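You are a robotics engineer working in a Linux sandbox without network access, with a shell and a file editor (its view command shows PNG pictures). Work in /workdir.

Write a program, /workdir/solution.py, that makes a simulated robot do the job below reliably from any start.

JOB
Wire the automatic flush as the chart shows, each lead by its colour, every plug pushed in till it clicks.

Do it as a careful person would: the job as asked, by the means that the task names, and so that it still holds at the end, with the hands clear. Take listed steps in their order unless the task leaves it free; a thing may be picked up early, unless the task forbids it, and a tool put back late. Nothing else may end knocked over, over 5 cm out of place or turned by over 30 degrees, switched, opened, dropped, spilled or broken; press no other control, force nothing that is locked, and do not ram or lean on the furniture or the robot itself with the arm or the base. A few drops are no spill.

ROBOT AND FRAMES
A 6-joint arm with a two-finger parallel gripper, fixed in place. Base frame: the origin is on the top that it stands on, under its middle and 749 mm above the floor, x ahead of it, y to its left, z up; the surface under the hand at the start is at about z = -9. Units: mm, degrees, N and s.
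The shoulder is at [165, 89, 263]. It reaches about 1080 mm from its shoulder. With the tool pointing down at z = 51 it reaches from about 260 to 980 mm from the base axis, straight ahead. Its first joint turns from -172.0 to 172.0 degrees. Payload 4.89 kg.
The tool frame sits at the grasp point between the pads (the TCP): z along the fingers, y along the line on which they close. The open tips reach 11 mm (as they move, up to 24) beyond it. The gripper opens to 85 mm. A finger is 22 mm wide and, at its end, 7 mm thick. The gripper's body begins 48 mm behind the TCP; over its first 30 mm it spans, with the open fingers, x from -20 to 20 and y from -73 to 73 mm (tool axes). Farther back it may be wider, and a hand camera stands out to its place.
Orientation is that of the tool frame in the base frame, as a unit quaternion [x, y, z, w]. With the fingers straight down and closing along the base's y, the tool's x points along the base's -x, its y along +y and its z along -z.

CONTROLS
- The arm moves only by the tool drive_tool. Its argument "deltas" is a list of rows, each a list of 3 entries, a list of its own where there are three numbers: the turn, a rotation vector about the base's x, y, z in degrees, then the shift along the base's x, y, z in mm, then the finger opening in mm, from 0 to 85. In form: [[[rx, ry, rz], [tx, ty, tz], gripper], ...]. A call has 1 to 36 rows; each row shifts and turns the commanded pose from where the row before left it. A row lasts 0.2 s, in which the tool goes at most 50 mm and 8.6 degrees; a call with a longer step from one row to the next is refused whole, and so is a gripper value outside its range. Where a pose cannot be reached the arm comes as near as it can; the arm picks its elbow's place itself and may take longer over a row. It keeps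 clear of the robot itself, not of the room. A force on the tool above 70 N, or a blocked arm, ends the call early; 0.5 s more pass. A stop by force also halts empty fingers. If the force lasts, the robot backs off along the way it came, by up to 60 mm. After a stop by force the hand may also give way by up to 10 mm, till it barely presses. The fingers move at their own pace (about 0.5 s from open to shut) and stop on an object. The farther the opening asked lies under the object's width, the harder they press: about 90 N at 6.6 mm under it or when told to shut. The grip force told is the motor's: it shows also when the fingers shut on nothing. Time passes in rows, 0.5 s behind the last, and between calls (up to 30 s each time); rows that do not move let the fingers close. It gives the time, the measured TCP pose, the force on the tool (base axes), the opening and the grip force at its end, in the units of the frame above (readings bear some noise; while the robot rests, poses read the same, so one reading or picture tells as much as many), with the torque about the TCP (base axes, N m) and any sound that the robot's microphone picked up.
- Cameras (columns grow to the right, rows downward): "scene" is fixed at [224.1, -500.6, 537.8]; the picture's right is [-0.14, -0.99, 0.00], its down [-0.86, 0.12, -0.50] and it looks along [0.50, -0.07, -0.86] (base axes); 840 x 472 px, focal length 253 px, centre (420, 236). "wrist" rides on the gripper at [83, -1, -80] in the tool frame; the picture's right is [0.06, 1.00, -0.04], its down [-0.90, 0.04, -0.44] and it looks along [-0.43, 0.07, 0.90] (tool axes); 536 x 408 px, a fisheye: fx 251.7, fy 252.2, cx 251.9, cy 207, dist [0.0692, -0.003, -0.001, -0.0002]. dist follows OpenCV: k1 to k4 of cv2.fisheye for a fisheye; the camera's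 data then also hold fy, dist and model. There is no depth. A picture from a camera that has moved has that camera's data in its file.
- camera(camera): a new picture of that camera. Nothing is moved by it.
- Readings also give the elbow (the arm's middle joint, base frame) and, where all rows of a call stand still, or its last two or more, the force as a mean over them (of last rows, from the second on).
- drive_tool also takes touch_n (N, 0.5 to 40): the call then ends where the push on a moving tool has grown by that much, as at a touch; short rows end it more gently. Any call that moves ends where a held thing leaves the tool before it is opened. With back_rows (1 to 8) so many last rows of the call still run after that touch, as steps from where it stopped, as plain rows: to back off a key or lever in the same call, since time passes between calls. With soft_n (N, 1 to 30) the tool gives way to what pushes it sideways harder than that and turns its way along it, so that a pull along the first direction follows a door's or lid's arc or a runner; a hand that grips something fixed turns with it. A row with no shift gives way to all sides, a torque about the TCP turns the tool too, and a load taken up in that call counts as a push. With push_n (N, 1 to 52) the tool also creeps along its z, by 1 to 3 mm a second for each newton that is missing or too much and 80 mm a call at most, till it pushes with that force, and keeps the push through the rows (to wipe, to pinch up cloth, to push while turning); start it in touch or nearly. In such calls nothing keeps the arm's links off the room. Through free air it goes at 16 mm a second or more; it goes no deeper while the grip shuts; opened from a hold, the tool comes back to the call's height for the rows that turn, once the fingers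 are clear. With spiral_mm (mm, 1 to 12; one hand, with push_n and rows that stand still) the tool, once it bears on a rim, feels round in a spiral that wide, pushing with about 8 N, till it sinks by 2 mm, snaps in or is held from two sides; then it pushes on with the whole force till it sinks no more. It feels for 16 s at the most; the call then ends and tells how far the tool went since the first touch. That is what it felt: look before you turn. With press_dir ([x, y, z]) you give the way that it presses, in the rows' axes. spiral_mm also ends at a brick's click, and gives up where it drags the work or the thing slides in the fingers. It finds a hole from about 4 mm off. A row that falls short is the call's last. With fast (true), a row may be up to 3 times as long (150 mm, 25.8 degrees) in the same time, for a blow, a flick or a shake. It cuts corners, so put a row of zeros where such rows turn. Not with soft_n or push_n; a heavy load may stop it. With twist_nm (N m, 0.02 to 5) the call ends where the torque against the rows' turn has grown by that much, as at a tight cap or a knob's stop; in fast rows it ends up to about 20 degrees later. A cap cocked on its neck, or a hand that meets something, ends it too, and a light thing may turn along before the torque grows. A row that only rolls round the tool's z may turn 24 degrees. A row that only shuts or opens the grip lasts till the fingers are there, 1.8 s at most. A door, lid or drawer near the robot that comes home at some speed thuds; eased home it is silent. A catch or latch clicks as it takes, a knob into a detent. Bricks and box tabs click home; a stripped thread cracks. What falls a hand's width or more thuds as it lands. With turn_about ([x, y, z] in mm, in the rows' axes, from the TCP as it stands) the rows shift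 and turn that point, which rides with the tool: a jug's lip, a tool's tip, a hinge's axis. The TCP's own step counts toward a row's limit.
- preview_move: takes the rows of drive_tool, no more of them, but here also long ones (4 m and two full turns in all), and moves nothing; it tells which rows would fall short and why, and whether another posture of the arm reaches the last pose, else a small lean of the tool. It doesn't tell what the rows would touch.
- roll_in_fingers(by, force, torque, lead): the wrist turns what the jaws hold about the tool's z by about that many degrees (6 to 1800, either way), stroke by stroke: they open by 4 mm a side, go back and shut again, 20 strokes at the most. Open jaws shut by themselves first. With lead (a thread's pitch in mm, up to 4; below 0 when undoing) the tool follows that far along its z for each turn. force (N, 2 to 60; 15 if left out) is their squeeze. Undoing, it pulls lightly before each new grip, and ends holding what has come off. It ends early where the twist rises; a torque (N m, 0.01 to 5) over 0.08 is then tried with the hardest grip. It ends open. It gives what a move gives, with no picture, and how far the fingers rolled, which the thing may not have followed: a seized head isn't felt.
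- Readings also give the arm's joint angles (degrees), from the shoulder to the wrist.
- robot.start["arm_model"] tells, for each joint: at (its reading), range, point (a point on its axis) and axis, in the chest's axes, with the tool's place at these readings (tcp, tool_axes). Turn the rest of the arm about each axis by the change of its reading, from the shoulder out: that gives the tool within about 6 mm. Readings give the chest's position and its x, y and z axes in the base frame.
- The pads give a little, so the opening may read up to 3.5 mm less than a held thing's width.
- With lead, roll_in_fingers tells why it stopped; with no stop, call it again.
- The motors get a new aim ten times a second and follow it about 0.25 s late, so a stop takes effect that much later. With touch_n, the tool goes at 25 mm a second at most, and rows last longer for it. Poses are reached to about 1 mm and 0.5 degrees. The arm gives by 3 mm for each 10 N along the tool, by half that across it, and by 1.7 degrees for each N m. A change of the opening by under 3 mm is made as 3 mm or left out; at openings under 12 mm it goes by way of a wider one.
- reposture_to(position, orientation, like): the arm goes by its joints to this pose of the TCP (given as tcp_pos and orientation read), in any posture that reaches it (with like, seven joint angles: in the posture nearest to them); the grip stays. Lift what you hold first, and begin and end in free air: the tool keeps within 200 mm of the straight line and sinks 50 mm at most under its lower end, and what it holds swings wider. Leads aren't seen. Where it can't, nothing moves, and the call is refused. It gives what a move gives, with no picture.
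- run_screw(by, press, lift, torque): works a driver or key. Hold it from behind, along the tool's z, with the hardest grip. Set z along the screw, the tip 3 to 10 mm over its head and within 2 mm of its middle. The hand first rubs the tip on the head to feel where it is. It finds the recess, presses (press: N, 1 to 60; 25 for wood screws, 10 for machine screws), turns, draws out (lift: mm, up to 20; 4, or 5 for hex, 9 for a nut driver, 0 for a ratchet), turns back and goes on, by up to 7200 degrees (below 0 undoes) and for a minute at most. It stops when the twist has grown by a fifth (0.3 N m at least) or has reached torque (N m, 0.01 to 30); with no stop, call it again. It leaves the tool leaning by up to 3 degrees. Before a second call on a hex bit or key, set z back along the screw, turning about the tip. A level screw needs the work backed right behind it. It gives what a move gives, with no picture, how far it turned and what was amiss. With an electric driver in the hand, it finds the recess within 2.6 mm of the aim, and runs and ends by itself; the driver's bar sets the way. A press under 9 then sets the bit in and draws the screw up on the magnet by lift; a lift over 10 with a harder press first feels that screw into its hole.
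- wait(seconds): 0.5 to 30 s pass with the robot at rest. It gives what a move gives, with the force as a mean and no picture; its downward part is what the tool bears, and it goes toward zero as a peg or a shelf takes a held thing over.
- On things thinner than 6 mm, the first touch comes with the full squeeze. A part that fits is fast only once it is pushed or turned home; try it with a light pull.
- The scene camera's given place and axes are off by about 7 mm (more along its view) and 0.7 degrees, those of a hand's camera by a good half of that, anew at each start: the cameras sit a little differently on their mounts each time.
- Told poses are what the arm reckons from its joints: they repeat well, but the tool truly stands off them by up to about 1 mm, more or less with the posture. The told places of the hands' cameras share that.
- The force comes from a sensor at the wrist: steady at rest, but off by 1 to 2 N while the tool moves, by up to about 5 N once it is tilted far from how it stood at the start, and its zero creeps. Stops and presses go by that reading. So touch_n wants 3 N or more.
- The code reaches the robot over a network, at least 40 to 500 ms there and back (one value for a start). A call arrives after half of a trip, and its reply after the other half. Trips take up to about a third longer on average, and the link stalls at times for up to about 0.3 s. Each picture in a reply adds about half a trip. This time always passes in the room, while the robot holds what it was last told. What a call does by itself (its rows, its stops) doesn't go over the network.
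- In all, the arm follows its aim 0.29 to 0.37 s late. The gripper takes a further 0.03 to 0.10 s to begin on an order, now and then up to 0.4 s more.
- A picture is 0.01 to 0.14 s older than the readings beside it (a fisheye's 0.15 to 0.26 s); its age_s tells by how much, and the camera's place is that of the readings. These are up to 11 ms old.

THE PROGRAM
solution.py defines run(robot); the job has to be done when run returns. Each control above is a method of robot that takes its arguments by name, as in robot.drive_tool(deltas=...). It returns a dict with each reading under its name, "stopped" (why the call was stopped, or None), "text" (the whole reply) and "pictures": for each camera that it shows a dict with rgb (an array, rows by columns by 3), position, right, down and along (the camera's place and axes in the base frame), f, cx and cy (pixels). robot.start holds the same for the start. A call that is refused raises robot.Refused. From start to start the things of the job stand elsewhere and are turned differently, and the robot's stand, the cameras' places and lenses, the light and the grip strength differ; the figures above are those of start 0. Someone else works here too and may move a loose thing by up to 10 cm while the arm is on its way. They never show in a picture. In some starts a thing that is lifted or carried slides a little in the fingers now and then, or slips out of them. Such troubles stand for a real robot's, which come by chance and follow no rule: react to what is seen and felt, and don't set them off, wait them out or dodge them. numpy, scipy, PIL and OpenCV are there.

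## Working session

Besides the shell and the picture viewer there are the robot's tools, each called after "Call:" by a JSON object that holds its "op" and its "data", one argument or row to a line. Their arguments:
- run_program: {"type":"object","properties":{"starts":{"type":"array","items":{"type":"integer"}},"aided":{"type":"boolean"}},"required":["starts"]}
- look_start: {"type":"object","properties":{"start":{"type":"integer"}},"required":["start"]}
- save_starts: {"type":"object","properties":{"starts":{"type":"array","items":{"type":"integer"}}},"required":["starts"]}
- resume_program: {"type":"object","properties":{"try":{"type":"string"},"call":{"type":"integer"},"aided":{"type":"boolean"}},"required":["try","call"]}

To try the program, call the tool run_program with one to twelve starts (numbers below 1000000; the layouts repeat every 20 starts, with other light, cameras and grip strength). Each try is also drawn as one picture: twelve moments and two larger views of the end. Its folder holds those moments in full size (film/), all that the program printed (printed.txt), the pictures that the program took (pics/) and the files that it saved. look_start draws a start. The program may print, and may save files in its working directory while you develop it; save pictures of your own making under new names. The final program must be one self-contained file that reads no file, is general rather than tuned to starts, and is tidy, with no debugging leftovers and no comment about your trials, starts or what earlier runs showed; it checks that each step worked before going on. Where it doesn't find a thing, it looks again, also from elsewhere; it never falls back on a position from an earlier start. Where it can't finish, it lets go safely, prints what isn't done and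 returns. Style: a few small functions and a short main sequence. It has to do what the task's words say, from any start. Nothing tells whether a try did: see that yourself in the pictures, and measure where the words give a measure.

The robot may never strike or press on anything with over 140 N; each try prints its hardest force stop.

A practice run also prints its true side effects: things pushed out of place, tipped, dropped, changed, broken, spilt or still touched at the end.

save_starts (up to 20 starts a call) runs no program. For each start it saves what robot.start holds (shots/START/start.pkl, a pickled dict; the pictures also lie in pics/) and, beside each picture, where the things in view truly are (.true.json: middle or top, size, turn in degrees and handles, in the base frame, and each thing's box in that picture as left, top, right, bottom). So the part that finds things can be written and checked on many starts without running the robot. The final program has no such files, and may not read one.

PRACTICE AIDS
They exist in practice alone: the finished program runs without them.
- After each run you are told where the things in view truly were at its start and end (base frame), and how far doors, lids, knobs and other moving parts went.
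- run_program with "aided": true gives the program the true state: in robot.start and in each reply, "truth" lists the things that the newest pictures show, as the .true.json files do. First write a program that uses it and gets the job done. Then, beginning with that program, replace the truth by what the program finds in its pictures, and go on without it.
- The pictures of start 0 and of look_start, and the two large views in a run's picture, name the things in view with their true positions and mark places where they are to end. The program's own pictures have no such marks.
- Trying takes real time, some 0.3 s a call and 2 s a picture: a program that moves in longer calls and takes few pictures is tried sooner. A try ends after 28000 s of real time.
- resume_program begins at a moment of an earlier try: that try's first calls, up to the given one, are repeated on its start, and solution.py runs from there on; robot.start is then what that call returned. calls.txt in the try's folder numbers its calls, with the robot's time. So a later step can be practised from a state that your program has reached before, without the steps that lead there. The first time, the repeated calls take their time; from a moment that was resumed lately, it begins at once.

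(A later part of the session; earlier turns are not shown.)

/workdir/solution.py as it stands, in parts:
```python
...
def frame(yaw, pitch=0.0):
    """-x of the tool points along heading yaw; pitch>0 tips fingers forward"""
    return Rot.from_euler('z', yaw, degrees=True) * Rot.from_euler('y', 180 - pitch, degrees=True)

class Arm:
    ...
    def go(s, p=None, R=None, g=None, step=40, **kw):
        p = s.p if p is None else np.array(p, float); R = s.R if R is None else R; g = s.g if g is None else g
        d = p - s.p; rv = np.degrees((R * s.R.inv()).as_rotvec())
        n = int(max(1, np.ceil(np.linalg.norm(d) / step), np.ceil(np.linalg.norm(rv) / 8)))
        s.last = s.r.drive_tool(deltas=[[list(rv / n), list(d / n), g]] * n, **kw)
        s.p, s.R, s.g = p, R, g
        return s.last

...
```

View /workdir/pics/a.jpg

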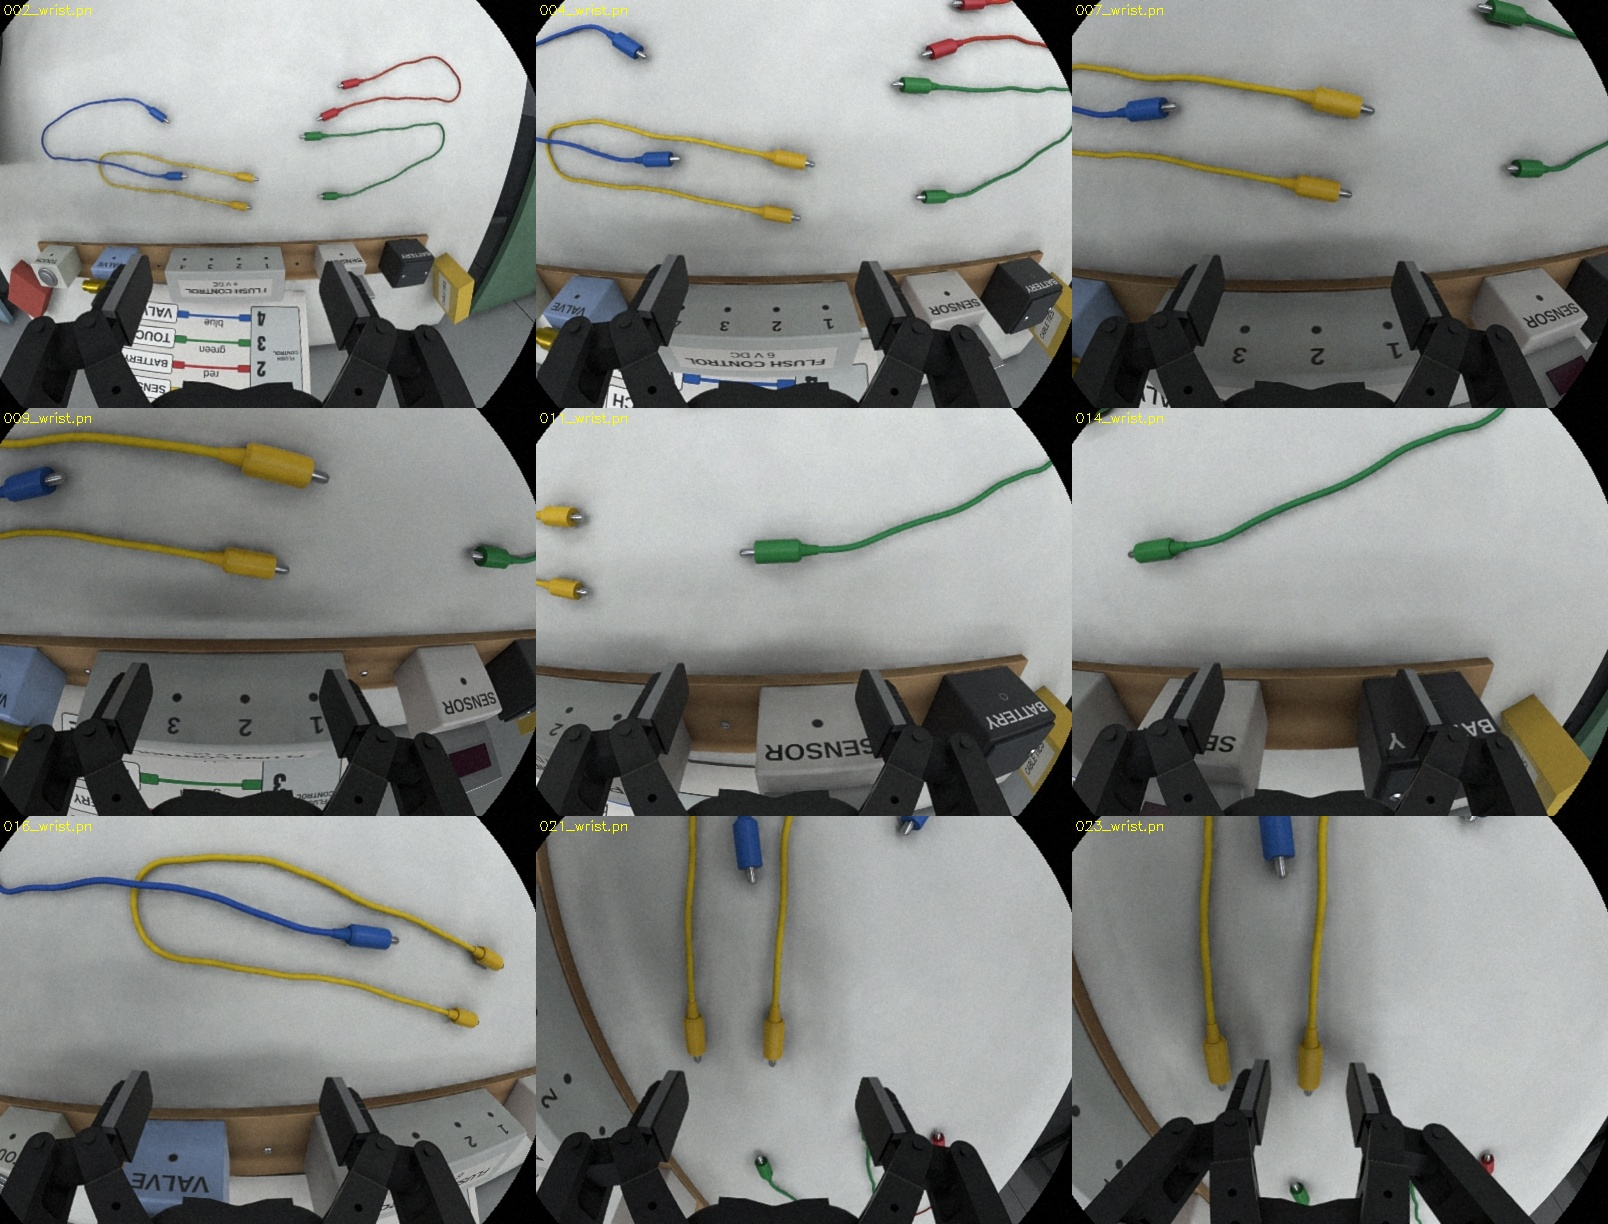

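```bash
cd /workdir; cat > dev/cam.py <<'E'
import numpy as np,cv2,json,pickle
def load(path):
    d=json.load(open(path[:-4]+'.json')); d={k:(np.array(v) if isinstance(v,list) else v) for k,v in d.items()}
    d['rgb']=cv2.imread(path)[:,:,::-1].copy(); return d
def axes(p): return np.array([p['right'],p['down'],p['along']])
def project(p,X):
    c=(np.asarray(X,float)-p['position'])@axes(p).T
    r=np.hypot(c[...,0],c[...,1])+1e-9
    if p.get('model')=='fisheye':
        t=np.arctan2(r,c[...,2]); k=p['dist']; d=t*(1+k[0]*t**2+k[1]*t**4+k[2]*t**6+k[3]*t**8)
    else: d=r/np.maximum(c[...,2],1e-3)
    return np.stack([p['cx']+p['f']*d*c[...,0]/r,p['cy']+p.get('fy',p['f'])*d*c[...,1]/r],-1)
def ray(p,uv):
    uv=np.asarray(uv,float)
    x=(uv[...,0]-p['cx'])/p['f']; y=(uv[...,1]-p['cy'])/p.get('fy',p['f']); d=np.hypot(x,y)+1e-12
    if p.get('model')=='fisheye':
        k=p['dist']; t=d.copy()
        for _ in range(10): t=d/(1+k[0]*t**2+k[1]*t**4+k[2]*t**6+k[3]*t**8)
    else: t=np.arctan(d)
    return np.stack([np.sin(t)*x/d,np.sin(t)*y/d,np.cos(t)],-1)@axes(p)
def tri(obs):
    A=np.zeros((3,3));b=np.zeros(3)
    for p,uv in obs:
        d=ray(p,uv);M=np.eye(3)-np.outer(d,d);A+=M;b+=M@p['position']
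    X=np.linalg.solve(A,b); return X,[np.round(project(p,X)-uv,1) for p,uv in obs]
def ortho(p,o,u,v,nu,nv):
    X=np.asarray(o,float)+np.arange(nu)[None,:,None]*np.asarray(u,float)+np.arange(nv)[:,None,None]*np.asarray(v,float)
    m=project(p,X).astype(np.float32)
    return cv2.remap(p['rgb'],m[...,0],m[...,1],cv2.INTER_CUBIC)
E
cat > /tmp/m.py <<'E'
import sys; sys.path.insert(0,'dev')
from cam import *
np.set_printoptions(precision=1,suppress=True)
P={n:load(f'runs/002_start0/pics/{n:03d}_wrist.png') for n in (2,4,7,9,11,14,16,18,21,23)}
def ref(n,uv,r=7):
    g=P[n]['rgb'].astype(float).mean(2); x,y=uv
    w=g[y-r:y+r+1,x-r:x+r+1]; w=np.clip(np.median(w)*.85-w,0,None); yy,xx=np.mgrid[-r:r+1,-r:r+1]
    return P[n],np.array([x+(w*xx).sum()/w.sum(),y+(w*yy).sum()/w.sum()])
print(2,tri([ref(2,(239,258),3),ref(4,(240,309)),ref(7,(244,330)),ref(9,(245,291))]))
print(1,tri([ref(2,(266,258),3),ref(4,(289,307)),ref(7,(315,325)),ref(9,(313,289))]))
print(3,tri([ref(2,(211,259),3),ref(4,(191,309)),ref(7,(172,329)),ref(9,(177,289))]))
print('S',tri([ref(4,(412,292),5),ref(7,(467,298),5),ref(9,(463,273),5),ref(11,(281,315))]))
print('V',tri([ref(4,(41,296),5),ref(16,(173,341))]))
ims=[]
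for n,x in ((9,560),(11,720),(11,820),(16,350),(18,230)):
    im=ortho(P[n],[x+50,-394,75],[-.25,0,0],[0,0,-.25],400,360).astype(float)
    ims.append(np.clip(im*min(4,130/np.median(im[150:250,150:250])),0,255).astype(np.uint8))
ims.append(ortho(P[11],[719-35,-279-30,-2],[.175,0,0],[0,.175,0],400,360))
cv2.imwrite('pics/a.jpg',np.vstack([np.hstack(ims[:3]),np.hstack(ims[3:])])[:,:,::-1])
E
python3 /tmp/m.py
```

```text
2 (array([ 566.2, -381. ,   38.5]), [array([0.2, 0.3]), array([ 0.5, -0.2]), array([-0.2, -0.8]), array([-1.2,  0.4])])
1 (array([ 612.2, -377.4,   39.1]), [array([0.1, 0.2]), array([ 0.7, -0.3]), array([ 0.6, -0.9]), array([-2. ,  0.7])])
3 (array([ 520.3, -384.8,   37.8]), [array([0.6, 0.5]), array([ 0.4, -0.2]), array([-0.5, -0.8]), array([-1.7, -0.2])])
S (array([ 749. , -372.9,   36. ]), [array([0.9, 0.2]), array([-0.3, -0.4]), array([-0.1, -1.1]), array([-0.9,  1.6])])
V (array([ 338.5, -399.8,   36.3]), [array([-0.3,  1. ]), array([ 0.2, -1.6])])
```

View /workdir/pics/a.jpg

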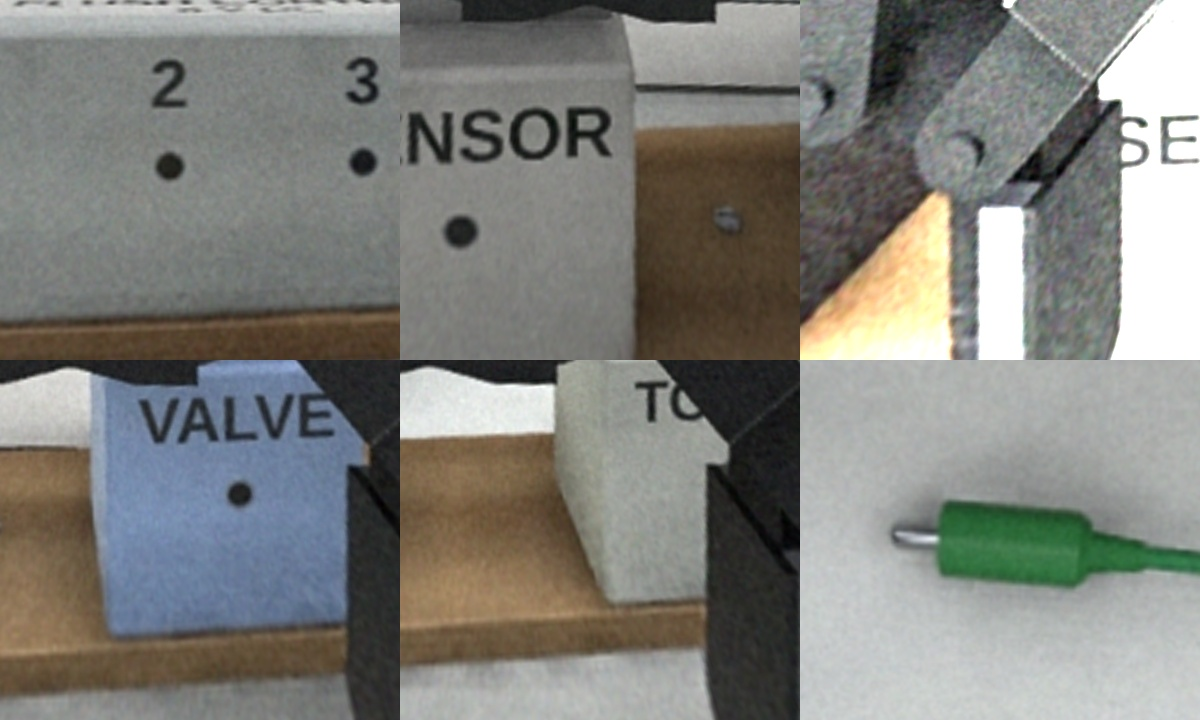

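```bash
cd /workdir; python3 - <<'E'
s=open('solution.py').read()
s=s[:s.index('def run')]+'''
def show(tag, r):
    skip=('joint','elbow','chest','orientation')
    print(tag,'|',' '.join(l for l in r['text'].split('\\n') if not l.startswith(skip)), '| stopped', r['stopped'], [k for k in r if k not in ('stopped', 'text', 'time_s', 'tcp_pos', 'orientation', 'ft_force', 'torque', 'width', 'gripper_force', 'joint angles', 'elbow', "joints allow a turn about the tool's z of", 'chest position', 'chest axes', 'truth', 'pictures')])
def run(robot):
    a = Arm(robot)
    def pic(): robot.camera(camera='wrist')
    def sync(): a.p=np.array(a.last['tcp_pos'])
    h=np.radians(-8); d=np.array([np.cos(h),np.sin(h),0])
    c=np.array([571,-254,0.])-d*7
    show('above',a.go(c+[0,0,26], frame(-8),30))
    show('touch',a.go(c+[0,0,8],step=2,touch_n=4)); sync()
    show('up',a.go(a.p+[0,0,3]))
    show('close',a.go(g=0)); pic()
    show('lift',a.go(a.p+[0,0,41])); pic()
    h=np.radians(-85.7); d=np.array([np.cos(h),np.sin(h),0])
    s=np.array([612.2,-377.4,a.p[2]])
    show('pre',a.go(s-d*45,frame(-85.7),step=20)); pic()
    show('touch',a.go(s-d*15,step=2,touch_n=5)); sync(); pic()
    r=robot.drive_tool(deltas=[[[0,0,0],[0,0,0],0]]*5,push_n=45,spiral_mm=6,press_dir=list(d)); a.last=r; show('spiral',r); sync(); pic()
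    print([t for t in robot.camera(camera='scene')['truth'] if t['name']=='yellow plug'])
    show('open',a.go(g=30)); 
    show('up',a.go(a.p+[0,0,40])); pic()
    print([t for t in robot.camera(camera='scene')['truth'] if t['name']=='yellow plug'])
'''
open('solution.py','w').write(s)
E
```

```text
(no output)
```

Call:
{"op": "run_program", "data": {
  "starts": [0],
  "aided": true
}}

```text
start 0: the program ran to its end; ended at 29 s after 18 calls; force stops 0; side effects: none; picture: runs/003_start0/film.png
truly, at the start (base frame, mm): yellow lead middle [425.0, -259.0, -6.0]; yellow plug middle [571.0, -254.0, -2.0], turned -98.0 degrees; yellow plug middle [563.0, -305.0, -2.0], turned 81.0 degrees; red lead middle [838.0, -68.0, -6.0]; red plug middle [720.0, -91.0, -2.0], turned -69.0 degrees; red plug middle [694.0, -143.0, -2.0], turned -60.0 degrees; green lead middle [831.0, -187.0, -6.0]; green plug middle [673.0, -179.0, -2.0], turned -82.0 degrees; green plug middle [719.0, -279.0, -2.0], turned 96.0 degrees; blue lead middle [306.0, -194.0, -5.0]; blue plug middle [432.0, -158.0, -2.0], turned -124.0 degrees; blue plug middle [455.0, -257.0, -2.0], turned 92.0 degrees; wiring chart middle [517.0, -591.0, 115.0], turned 179.0 degrees
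truly, at the end (base frame, mm): yellow lead middle [512.0, -266.0, 5.0]; yellow plug middle [612.0, -365.0, 41.0], turned 155.0 degrees; yellow plug middle [599.0, -333.0, -2.0], turned 89.0 degrees; red lead middle [838.0, -68.0, -6.0]; red plug middle [720.0, -91.0, -2.0], turned -69.0 degrees; red plug middle [694.0, -143.0, -2.0], turned -60.0 degrees; green lead middle [831.0, -187.0, -6.0]; green plug middle [673.0, -179.0, -2.0], turned -82.0 degrees; green plug middle [719.0, -279.0, -2.0], turned 96.0 degrees; blue lead middle [308.0, -187.0, -6.0]; blue plug middle [432.0, -158.0, -2.0], turned -124.0 degrees; blue plug middle [456.0, -253.0, -2.0], turned -105.0 degrees; wiring chart middle [517.0, -591.0, 115.0], turned 179.0 degrees
.3] torque: [0.08, 0.11, 0.0] width: 29.9 gripper_force: 0.0 | stopped None []
close | time_s: 6.8 tcp_pos: [564.4, -253.0, 17.8] ft_force: [0.7, -0.3, 0.2] mean force: [0.7, -0.12, -0.01] torque: [0.05, 0.12, -0.01] width: 13.6 gripper_force: 90.0 | stopped None ['mean force']
lift | time_s: 8.0 tcp_pos: [563.9, -253.0, 58.4] ft_force: [0.9, -0.2, -0.6] torque: [0.03, 0.12, -0.03] width: 13.6 gripper_force: 90.0 | stopped None []
pre | time_s: 10.8 tcp_pos: [609.0, -332.5, 58.6] ft_force: [0.5, 0.3, 0.2] torque: [-0.04, 0.1, 0.0] width: 13.6 gripper_force: 89.4 | stopped None []
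touch | time_s: 14.0 tcp_pos: [610.9, -354.4, 59.8] ft_force: [2.7, -2.8, 1.4] torque: [-0.14, 0.01, 0.04] width: 13.6 gripper_force: 89.8 stopped in row 13: the force on the tool changed by as much as was asked; the commanded pose now lies on the row's line, as far along as the tool got | stopped stopped in row 13: the force on the tool changed by as much as was asked; the commanded pose now lies on the row's line, as far along as the tool got ['stopped in row 13']
spiral | time_s: 26.9 tcp_pos: [614.1, -362.0, 63.6] ft_force: [1.9, 1.6, 1.2] mean force: [-0.7, 13.8, 1.56] torque: [-0.08, 0.04, 0.03] width: 13.6 gripper_force: 90.0 the tool went since the first touch: [3.3, -6.3, 3.6] stopped in row 5: it sank and bears again, or is held from two sides; the commanded pose is now the measured one | stopped stopped in row 5: it sank and bears again, or is held from two sides; the commanded pose is now the measured one ['mean force', 'the tool went since the first touch', 'stopped in row 5']
[{'name': 'yellow plug', 'centre': [613.0, -365.0, 43.0], 'size': [14.0, 14.0, 45.0], 'yaw': 125.0, 'tilt': 81, 'foot_top_z': [32.0, 54.0]}, {'name': 'yellow plug', 'centre': [598.0, -333.0, -2.0], 'size': [14.0, 14.0, 45.0], 'yaw': 90.0, 'tilt': 90, 'foot_top_z': [-10.0, 6.0]}]
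open | time_s: 28.2 tcp_pos: [614.1, -361.9, 63.6] ft_force: [0.5, -0.2, 0.6] mean force: [0.6, 0.44, 0.6] torque: [0.01, 0.08, 0.0] width: 30.3 gripper_force: 0.1 | stopped None ['mean force']
up | time_s: 29.1 tcp_pos: [614.5, -362.1, 103.4] ft_force: [0.7, 0.3, 0.5] torque: [-0.06, 0.09, -0.01] width: 30.3 gripper_force: 0.1 | stopped None []
[{'name': 'yellow plug', 'centre': [612.0, -365.0, 41.0], 'size': [14.0, 14.0, 45.0], 'yaw': 155.0, 'tilt': 87, 'foot_top_z': [33.0, 50.0]}, {'name': 'yellow plug', 'centre': [599.0, -333.0, -2.0], 'size': [14.0, 14.0, 45.0], 'yaw': 89.0, 'tilt': 90, 'foot_top_z': [-10.0, 6.0]}]
```

```bash
cd /workdir; cat $(ls -d runs/* | tail -1)/printed.txt
```

```text
above | time_s: 2.5 tcp_pos: [563.5, -252.8, 26.2] ft_force: [0.9, -0.2, -0.4] torque: [0.03, 0.12, 0.01] width: 29.9 gripper_force: 0.1 | stopped None []
touch | time_s: 4.7 tcp_pos: [564.3, -253.1, 14.6] ft_force: [1.0, -0.3, 1.0] torque: [0.05, 0.13, 0.01] width: 29.9 gripper_force: 0.2 stopped in row 8: the force on the tool changed by as much as was asked; the commanded pose now lies on the row's line, as far along as the tool got | stopped stopped in row 8: the force on the tool changed by as much as was asked; the commanded pose now lies on the row's line, as far along as the tool got ['stopped in row 8']
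up | time_s: 5.6 tcp_pos: [564.4, -253.0, 17.8] ft_force: [0.8, -0.6, -0.3] torque: [0.08, 0.11, 0.0] width: 29.9 gripper_force: 0.0 | stopped None []
close | time_s: 6.8 tcp_pos: [564.4, -253.0, 17.8] ft_force: [0.7, -0.3, 0.2] mean force: [0.7, -0.12, -0.01] torque: [0.05, 0.12, -0.01] width: 13.6 gripper_force: 90.0 | stopped None ['mean force']
lift | time_s: 8.0 tcp_pos: [563.9, -253.0, 58.4] ft_force: [0.9, -0.2, -0.6] torque: [0.03, 0.12, -0.03] width: 13.6 gripper_force: 90.0 | stopped None []
pre | time_s: 10.8 tcp_pos: [609.0, -332.5, 58.6] ft_force: [0.5, 0.3, 0.2] torque: [-0.04, 0.1, 0.0] width: 13.6 gripper_force: 89.4 | stopped None []
touch | time_s: 14.0 tcp_pos: [610.9, -354.4, 59.8] ft_force: [2.7, -2.8, 1.4] torque: [-0.14, 0.01, 0.04] width: 13.6 gripper_force: 89.8 stopped in row 13: the force on the tool changed by as much as was asked; the commanded pose now lies on the row's line, as far along as the tool got | stopped stopped in row 13: the force on the tool changed by as much as was asked; the commanded pose now lies on the row's line, as far along as the tool got ['stopped in row 13']
spiral | time_s: 26.9 tcp_pos: [614.1, -362.0, 63.6] ft_force: [1.9, 1.6, 1.2] mean force: [-0.7, 13.8, 1.56] torque: [-0.08, 0.04, 0.03] width: 13.6 gripper_force: 90.0 the tool went since the first touch: [3.3, -6.3, 3.6] stopped in row 5: it sank and bears again, or is held from two sides; the commanded pose is now the measured one | stopped stopped in row 5: it sank and bears again, or is held from two sides; the commanded pose is now the measured one ['mean force', 'the tool went since the first touch', 'stopped in row 5']
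[{'name': 'yellow plug', 'centre': [613.0, -365.0, 43.0], 'size': [14.0, 14.0, 45.0], 'yaw': 125.0, 'tilt': 81, 'foot_top_z': [32.0, 54.0]}, {'name': 'yellow plug', 'centre': [598.0, -333.0, -2.0], 'size': [14.0, 14.0, 45.0], 'yaw': 90.0, 'tilt': 90, 'foot_top_z': [-10.0, 6.0]}]
open | time_s: 28.2 tcp_pos: [614.1, -361.9, 63.6] ft_force: [0.5, -0.2, 0.6] mean force: [0.6, 0.44, 0.6] torque: [0.01, 0.08, 0.0] width: 30.3 gripper_force: 0.1 | stopped None ['mean force']
up | time_s: 29.1 tcp_pos: [614.5, -362.1, 103.4] ft_force: [0.7, 0.3, 0.5] torque: [-0.06, 0.09, -0.01] width: 30.3 gripper_force: 0.1 | stopped None []
[{'name': 'yellow plug', 'centre': [612.0, -365.0, 41.0], 'size': [14.0, 14.0, 45.0], 'yaw': 155.0, 'tilt': 87, 'foot_top_z': [33.0, 50.0]}, {'name': 'yellow plug', 'centre': [599.0, -333.0, -2.0], 'size': [14.0, 14.0, 45.0], 'yaw': 89.0, 'tilt': 90, 'foot_top_z': [-10.0, 6.0]}]
```

```bash
cd /workdir; cat > dev/crop.py <<'E'
import sys,cv2,numpy as np
# crop.py out cols scale x0 y0 x1 y1 files
out,cols,sc=sys.argv[1],int(sys.argv[2]),float(sys.argv[3]); x0,y0,x1,y1=map(int,sys.argv[4:8])
ims=[]
for f in sys.argv[8:]:
    im=cv2.imread(f)[y0:y1,x0:x1]; im=cv2.resize(im,None,fx=sc,fy=sc,interpolation=cv2.INTER_CUBIC)
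    im=(255*(im/255.)**.7).astype(np.uint8)
    cv2.putText(im,f.split('/')[-1][:3],(3,14),0,.45,(0,255,255),1); ims.append(im)
while len(ims)%cols: ims.append(np.zeros_like(ims[0]))
cv2.imwrite(out,np.vstack([np.hstack(ims[i:i+cols]) for i in range(0,len(ims),cols)]))
E
python3 dev/crop.py pics/a.jpg 3 2.5 160 180 320 350 runs/003_start0/pics/0[0-9][1-9]_wrist.png runs/003_start0/pics/0[1-9]0_wrist.png 2>/dev/null || python3 dev/crop.py pics/a.jpg 3 2.5 160 180 320 350 $(ls runs/003_start0/pics/*wrist.png | tail -n +2)
```

```text
(no output)
```

View /workdir/pics/a.jpg

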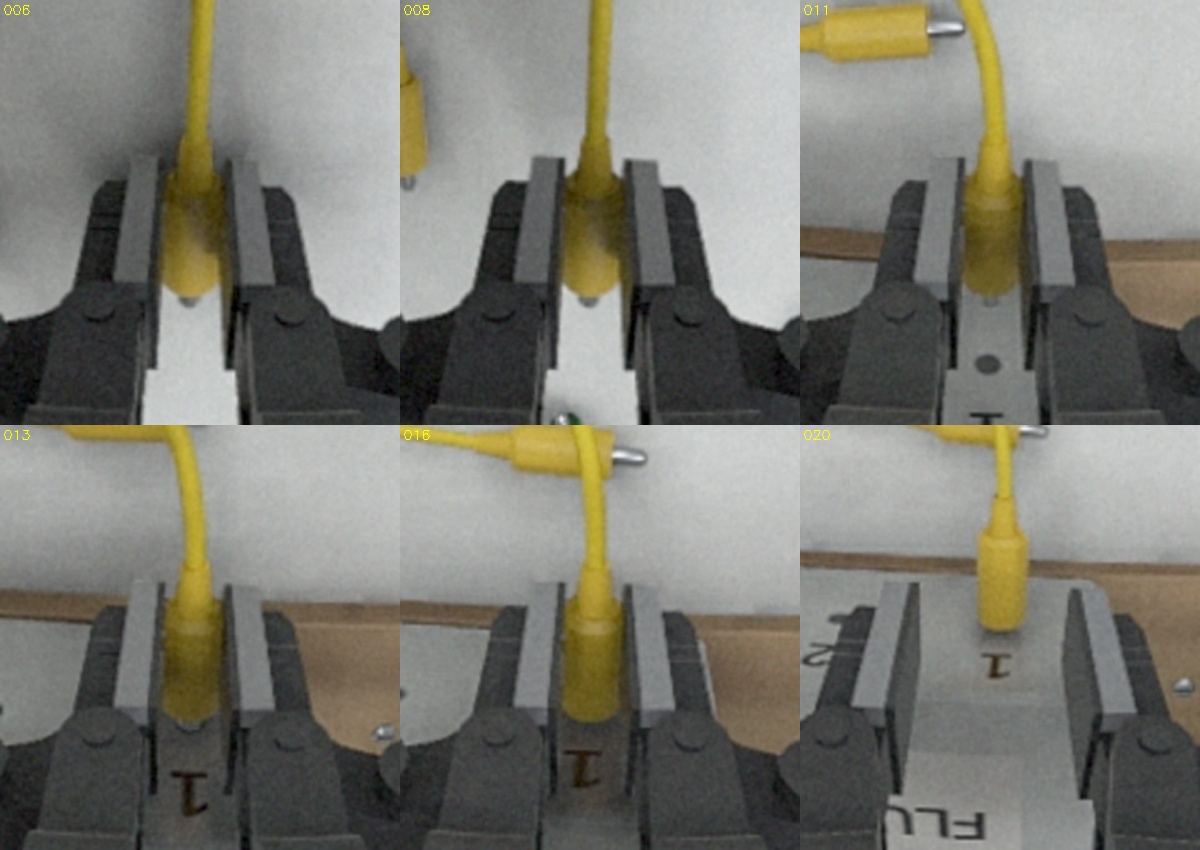

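```bash
cd /workdir; python3 - <<'E'
s=open('solution.py').read()
s=s[:s.index('def show')]+'''
STD=('stopped', 'text', 'time_s', 'tcp_pos', 'orientation', 'ft_force', 'torque', 'width', 'gripper_force', 'joint angles', 'elbow', "joints allow a turn about the tool's z of", 'chest position', 'chest axes', 'truth', 'pictures','mean force')
LOG=open('log.txt','w')
def show(tag, r):
    print(tag,r['time_s'],r['tcp_pos'],r.get('mean force',r['ft_force']),r['torque'],r['width'],r['stopped'] or '',{k:r[k] for k in r if k not in STD and not k.startswith('stopped')},file=LOG,flush=True)
def run(robot):
    a = Arm(robot); a.g=0
    def pic(): robot.camera(camera='wrist')
    def sync(): a.p=np.array(a.last['tcp_pos'])
    def tr(): print([(t['centre'],t['tilt']) for t in robot.camera(camera='scene')['truth'] if t['name']=='yellow plug'],file=LOG,flush=True)
    h=np.radians(-85.7); d=np.array([np.cos(h),np.sin(h),0])
    tr()
    show('pre',a.go(a.p+d*15+[0,0,1.5]))
    for i in range(26):
        r=a.go(a.p+d); show(i,r)
        if np.linalg.norm(r['ft_force'])>50: break
    pic(); tr()
    for i in range(12):
        r=a.go(a.p-d); show(i,r)
        if np.dot(r['ft_force'],d)>20: break
    pic(); tr()
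'''
open('solution.py','w').write(s)
E
```

```text
(no output)
```

Call:
{"op": "resume_program", "data": {
  "try": "003_start0",
  "call": 8,
  "aided": true
}}

```text
start 0: the program ran to its end; ended at 48 s after 44 calls; force stops 0; side effects: fs yellow lead a is still touched; picture: runs/004_start0/film.png
truly, at the start (base frame, mm): yellow lead middle [425.0, -259.0, -6.0]; yellow plug middle [571.0, -254.0, -2.0], turned -98.0 degrees; yellow plug middle [563.0, -305.0, -2.0], turned 81.0 degrees; red lead middle [838.0, -68.0, -6.0]; red plug middle [720.0, -91.0, -2.0], turned -69.0 degrees; red plug middle [694.0, -143.0, -2.0], turned -60.0 degrees; green lead middle [831.0, -187.0, -6.0]; green plug middle [673.0, -179.0, -2.0], turned -82.0 degrees; green plug middle [719.0, -279.0, -2.0], turned 96.0 degrees; blue lead middle [306.0, -194.0, -5.0]; blue plug middle [432.0, -158.0, -2.0], turned -124.0 degrees; blue plug middle [455.0, -257.0, -2.0], turned 92.0 degrees; wiring chart middle [517.0, -591.0, 115.0], turned 179.0 degrees
truly, at the end (base frame, mm): yellow lead middle [514.0, -269.0, 3.0]; yellow plug middle [612.0, -369.0, 40.0], turned -162.0 degrees; yellow plug middle [604.0, -337.0, -2.0], turned 87.0 degrees; red plug middle [694.0, -143.0, -2.0], turned -60.0 degrees; green lead middle [831.0, -187.0, -6.0]; green plug middle [673.0, -179.0, -2.0], turned -82.0 degrees; green plug middle [719.0, -279.0, -2.0], turned 96.0 degrees; blue lead middle [308.0, -187.0, -6.0]; blue plug middle [432.0, -158.0, -2.0], turned -124.0 degrees; blue plug middle [456.0, -253.0, -2.0], turned -105.0 degrees; wiring chart middle [517.0, -591.0, 115.0], turned 179.0 degrees
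```

```bash
cd /workdir; cat $(ls -d runs/* | tail -1)/log.txt
```

```text
[([609.0, -339.0, 39.0], 90), ([579.0, -316.0, -2.0], 90)]
pre 11.8 [610.3, -347.1, 59.9] [0.4, 0.1, -0.4] [-0.04, 0.08, 0.0] 13.6  {}
0 12.7 [610.3, -348.0, 59.8] [0.6, -0.2, -0.3] [0.03, 0.12, 0.0] 13.6  {}
1 13.6 [610.2, -349.0, 59.7] [0.0, -0.1, -0.7] [0.03, 0.03, 0.0] 13.6  {}
2 14.6 [610.7, -350.0, 60.3] [0.5, 0.3, -0.7] [-0.04, 0.09, 0.0] 13.6  {}
3 15.5 [610.6, -350.8, 60.3] [0.5, 0.2, -0.6] [-0.03, 0.09, 0.0] 13.6  {}
4 16.4 [610.5, -351.8, 60.3] [0.7, 0.6, -0.7] [-0.09, 0.12, -0.01] 13.6  {}
5 17.4 [611.0, -353.0, 59.9] [-0.4, 0.9, 0.2] [-0.08, 0.12, -0.03] 13.6  {}
6 18.3 [610.9, -353.5, 59.9] [1.0, 1.8, 0.3] [0.02, 0.14, 0.01] 13.6  {}
7 19.2 [610.9, -354.2, 60.0] [1.2, 2.9, 0.7] [0.05, 0.12, 0.02] 13.6  {}
8 20.1 [610.8, -354.7, 60.1] [1.1, 5.0, 0.8] [-0.01, 0.06, 0.03] 13.6  {}
9 21.0 [611.2, -355.3, 60.2] [-1.9, 6.1, 1.6] [0.01, 0.09, -0.05] 13.6  {}
10 22.0 [611.2, -355.9, 60.2] [-2.1, 9.2, 1.8] [-0.01, 0.15, -0.06] 13.6  {}
11 23.1 [611.3, -356.1, 60.2] [-2.3, 10.1, 1.8] [0.04, 0.17, -0.06] 13.6  {}
12 24.0 [611.4, -356.9, 60.2] [-2.3, 12.1, 2.1] [0.08, 0.14, -0.06] 13.6  {}
13 24.9 [611.4, -357.1, 60.3] [-2.4, 13.0, 2.3] [0.09, 0.14, -0.06] 13.6  {}
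14 25.9 [611.4, -357.5, 60.3] [-2.0, 15.2, 2.4] [0.1, 0.15, -0.05] 13.6  {}
15 26.8 [611.4, -357.7, 60.3] [-1.8, 15.9, 2.8] [0.12, 0.19, -0.05] 13.6  {}
16 27.7 [611.2, -358.3, 60.3] [-1.9, 17.7, 3.0] [0.18, 0.12, -0.03] 13.6  {}
17 28.6 [611.6, -360.2, 60.3] [-3.9, 16.8, 3.2] [0.16, 0.09, -0.07] 13.6  {}
18 29.6 [611.7, -361.0, 60.2] [-1.7, 17.4, 2.8] [0.12, 0.11, -0.02] 13.6  {'heard': 'snap'}
19 30.5 [611.6, -361.4, 60.2] [-1.6, 17.3, 3.1] [0.16, 0.08, -0.01] 13.6  {}
20 31.4 [611.9, -362.2, 60.3] [-1.5, 18.9, 3.7] [0.11, 0.2, -0.06] 13.6  {}
21 32.3 [611.9, -362.2, 60.3] [-4.0, 22.7, 4.6] [0.1, 0.18, -0.11] 13.6  {}
22 33.2 [611.9, -362.2, 60.3] [-3.6, 25.9, 5.1] [0.04, 0.23, -0.13] 13.6  {}
23 34.2 [611.9, -362.2, 60.3] [-4.1, 28.6, 5.6] [0.07, 0.14, -0.13] 13.6  {}
24 35.1 [611.9, -362.2, 60.4] [-3.7, 31.5, 6.3] [0.07, 0.17, -0.12] 13.6  {}
25 36.0 [612.0, -362.3, 60.4] [-6.4, 34.9, 7.5] [0.1, 0.21, -0.15] 13.6  {}
[([612.0, -368.0, 40.0], 89), ([604.0, -337.0, -2.0], 90)]
0 37.1 [611.9, -362.3, 60.4] [-3.3, 31.7, 6.3] [0.11, 0.24, -0.1] 13.6  {}
1 38.0 [611.9, -362.3, 60.4] [-3.5, 28.6, 5.8] [0.15, 0.2, -0.08] 13.6  {}
2 39.0 [611.9, -362.3, 60.3] [-3.9, 25.6, 4.9] [0.17, 0.17, -0.07] 13.6  {}
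3 39.9 [612.0, -362.3, 60.3] [-3.3, 22.9, 4.9] [0.13, 0.28, -0.07] 13.6  {}
4 40.8 [611.9, -362.2, 60.2] [-1.8, 19.7, 3.1] [0.09, 0.09, -0.02] 13.6  {}
5 41.7 [611.9, -362.2, 60.2] [-1.4, 16.6, 3.0] [0.1, 0.16, -0.02] 13.6  {}
6 42.6 [611.9, -362.2, 60.1] [-2.0, 13.9, 2.0] [0.08, 0.14, -0.03] 13.6  {}
7 43.5 [611.9, -362.1, 60.1] [-2.2, 11.7, 1.7] [0.0, 0.18, -0.04] 13.6  {}
8 44.5 [611.8, -362.1, 60.0] [0.0, 8.4, 0.4] [-0.01, 0.1, 0.0] 13.6  {}
9 45.4 [611.8, -362.0, 60.0] [0.3, 5.7, -0.2] [-0.05, 0.15, -0.01] 13.6  {}
10 46.3 [611.9, -362.0, 59.9] [0.4, 2.0, -0.5] [-0.03, 0.13, -0.02] 13.6  {}
11 47.2 [611.9, -362.0, 59.9] [0.4, -1.8, -0.7] [-0.11, 0.11, -0.03] 13.6  {}
[([612.0, -369.0, 40.0], 90), ([604.0, -337.0, -2.0], 90)]
```

Call:
{"op": "save_starts", "data": {
  "starts": [20,21,22,23,24,25,26,27,28,29,30,31,32,33,34,35,36,37,38,39]
}}

```text
shots/20: start.pkl, pics/000_scene.true.json, pics/000_wrist.true.json
shots/21: start.pkl, pics/000_scene.true.json, pics/000_wrist.true.json
shots/22: start.pkl, pics/000_scene.true.json, pics/000_wrist.true.json
shots/23: start.pkl, pics/000_scene.true.json, pics/000_wrist.true.json
shots/24: start.pkl, pics/000_scene.true.json, pics/000_wrist.true.json
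shots/25: start.pkl, pics/000_scene.true.json, pics/000_wrist.true.json
shots/26: start.pkl, pics/000_scene.true.json, pics/000_wrist.true.json
shots/27: start.pkl, pics/000_scene.true.json, pics/000_wrist.true.json
shots/28: start.pkl, pics/000_scene.true.json, pics/000_wrist.true.json
shots/29: start.pkl, pics/000_scene.true.json, pics/000_wrist.true.json
shots/30: start.pkl, pics/000_scene.true.json, pics/000_wrist.true.json
shots/31: start.pkl, pics/000_scene.true.json, pics/000_wrist.true.json
shots/32: start.pkl, 
shots/33: start.pkl, pics/000_scene.true.json, pics/000_wrist.true.json
shots/34: start.pkl, pics/000_scene.true.json, pics/000_wrist.true.json
shots/35: start.pkl, pics/000_scene.true.json, pics/000_wrist.true.json
shots/36: start.pkl, pics/000_scene.true.json, pics/000_wrist.true.json
shots/37: start.pkl, pics/000_scene.true.json, pics/000_wrist.true.json
shots/38: start.pkl, pics/000_scene.true.json, pics/000_wrist.true.json
shots/39: start.pkl, pics/000_scene.true.json, pics/000_wrist.true.json
```

```bash
cd /workdir; cat > /tmp/m.py <<'E'
import sys; sys.path.insert(0,'dev')
from cam import *
ims=[]
for i in range(20,40):
    s=pickle.load(open(f'shots/{i}/start.pkl','rb'))
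    t=json.load(open(f'shots/{i}/pics/000_scene.true.json'))['things']
    if i<25: print(i,s['tcp_pos'],s['pictures']['scene']['position'],[(x['name'][0],[int(v) for v in x['centre']]) for x in t if 'plug' in x['name']][:4],t[1]['size'])
    ims.append(cv2.resize(s['pictures']['scene']['rgb'],None,fx=.5,fy=.5,interpolation=cv2.INTER_AREA))
cv2.imwrite('pics/a.jpg',np.vstack([np.hstack(ims[i:i+4]) for i in range(0,20,4)])[:,:,::-1])
E
python3 /tmp/m.py
```

```text
20 [349.2, -280.3, 335.6] [  50.  -645.   698.4] [('y', [571, -253, -2]), ('y', [563, -305, -2]), ('r', [719, -91, -2]), ('r', [695, -142, -2])] [14.0, 14.0, 45.0]
21 [284.4, -562.5, 295.5] [225.5 645.8 541.4] [('y', [540, -237, -1]), ('y', [576, -334, -1]), ('r', [590, -83, -1]), ('r', [633, -172, -1])] [13.0, 13.0, 44.0]
22 [572.7, -280.2, 282.5] [  52.9 -648.1  702.5] [('y', [144, -533, 3]), ('y', [191, -508, 3]), ('r', [64, -446, 3]), ('r', [176, -455, 3])] [14.0, 14.0, 48.0]
23 [-52.2, -557.4, 299.3] [ 218.5 -648.3  704.4] [('y', [142, -498, 5]), ('y', [244, -602, 5]), ('r', [72, -466, 5]), ('r', [123, -443, 5])] [14.0, 14.0, 45.0]
24 [352.9, 470.0, 350.5] [  54.5 -495.   543.1] [('y', [552, 171, 1]), ('y', [600, 204, 1]), ('r', [441, 269, 1]), ('r', [499, 228, 1])] [15.0, 15.0, 49.0]Traceback (most recent call last):
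  File "/tmp/m.py", line 6, in <module>
    t=json.load(open(f'shots/{i}/pics/000_scene.true.json'))['things']
                ~~~~^^^^^^^^^^^^^^^^^^^^^^^^^^^^^^^^^^^^^^^
FileNotFoundError: [Errno 2] No such file or directory: 'shots/32/pics/000_scene.true.json'
```

View /workdir/pics/a.jpg

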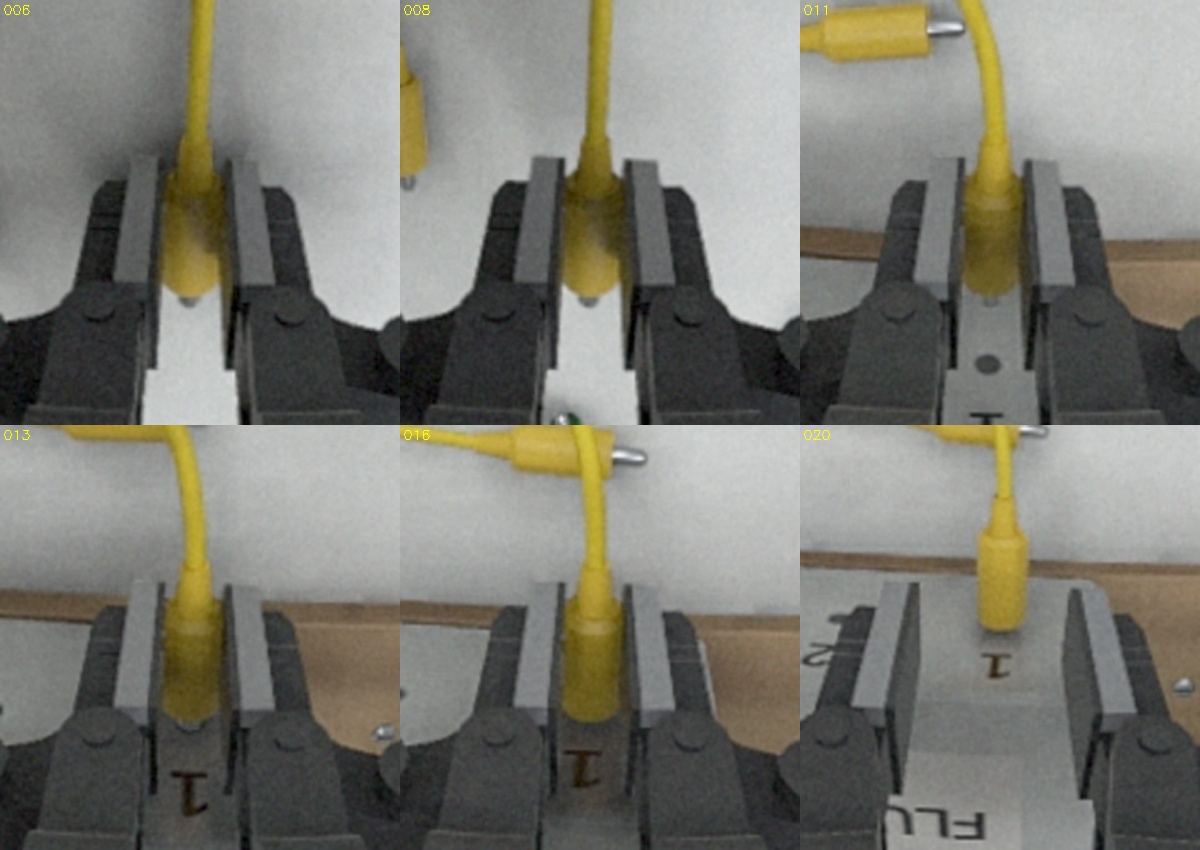

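```bash
cd /workdir; ls shots/32/pics; cat > /tmp/m.py <<'E'
import sys; sys.path.insert(0,'dev')
from cam import *
ims=[]
for i in range(20,40):
    s=pickle.load(open(f'shots/{i}/start.pkl','rb'))
    print(i,s['tcp_pos'],end='; ')
    ims.append(np.hstack([cv2.resize(s['pictures']['scene']['rgb'],(280,157),interpolation=cv2.INTER_AREA),cv2.resize(s['pictures']['wrist']['rgb'],(206,157),interpolation=cv2.INTER_AREA)]))
cv2.imwrite('pics/a.jpg',np.vstack([np.hstack(ims[i:i+4]) for i in range(0,20,4)])[:,:,::-1])
E
python3 /tmp/m.py
```

```text
000_scene.json
000_scene.png
000_wrist.json
000_wrist.png
20 [349.2, -280.3, 335.6]; 21 [284.4, -562.5, 295.5]; 22 [572.7, -280.2, 282.5]; 23 [-52.2, -557.4, 299.3]; 24 [352.9, 470.0, 350.5]; 25 [236.5, -365.2, 336.1]; 26 [564.8, -314.1, 292.5]; 27 [280.4, -476.3, 354.8]; 28 [373.4, -290.4, 319.4]; 29 [9.2, -473.2, 381.9]; 30 [-93.0, -770.1, 313.8]; 31 [470.7, -151.4, 369.1]; 32 [370.9, -515.6, 276.4]; 33 [285.4, -395.5, 289.5]; 34 [558.6, 107.1, 363.2]; 35 [175.6, -474.3, 317.3]; 36 [226.6, -569.1, 287.8]; 37 [536.9, -60.1, 377.9]; 38 [497.7, -125.6, 378.1]; 39 [584.5, -194.5, 313.7]; 
```

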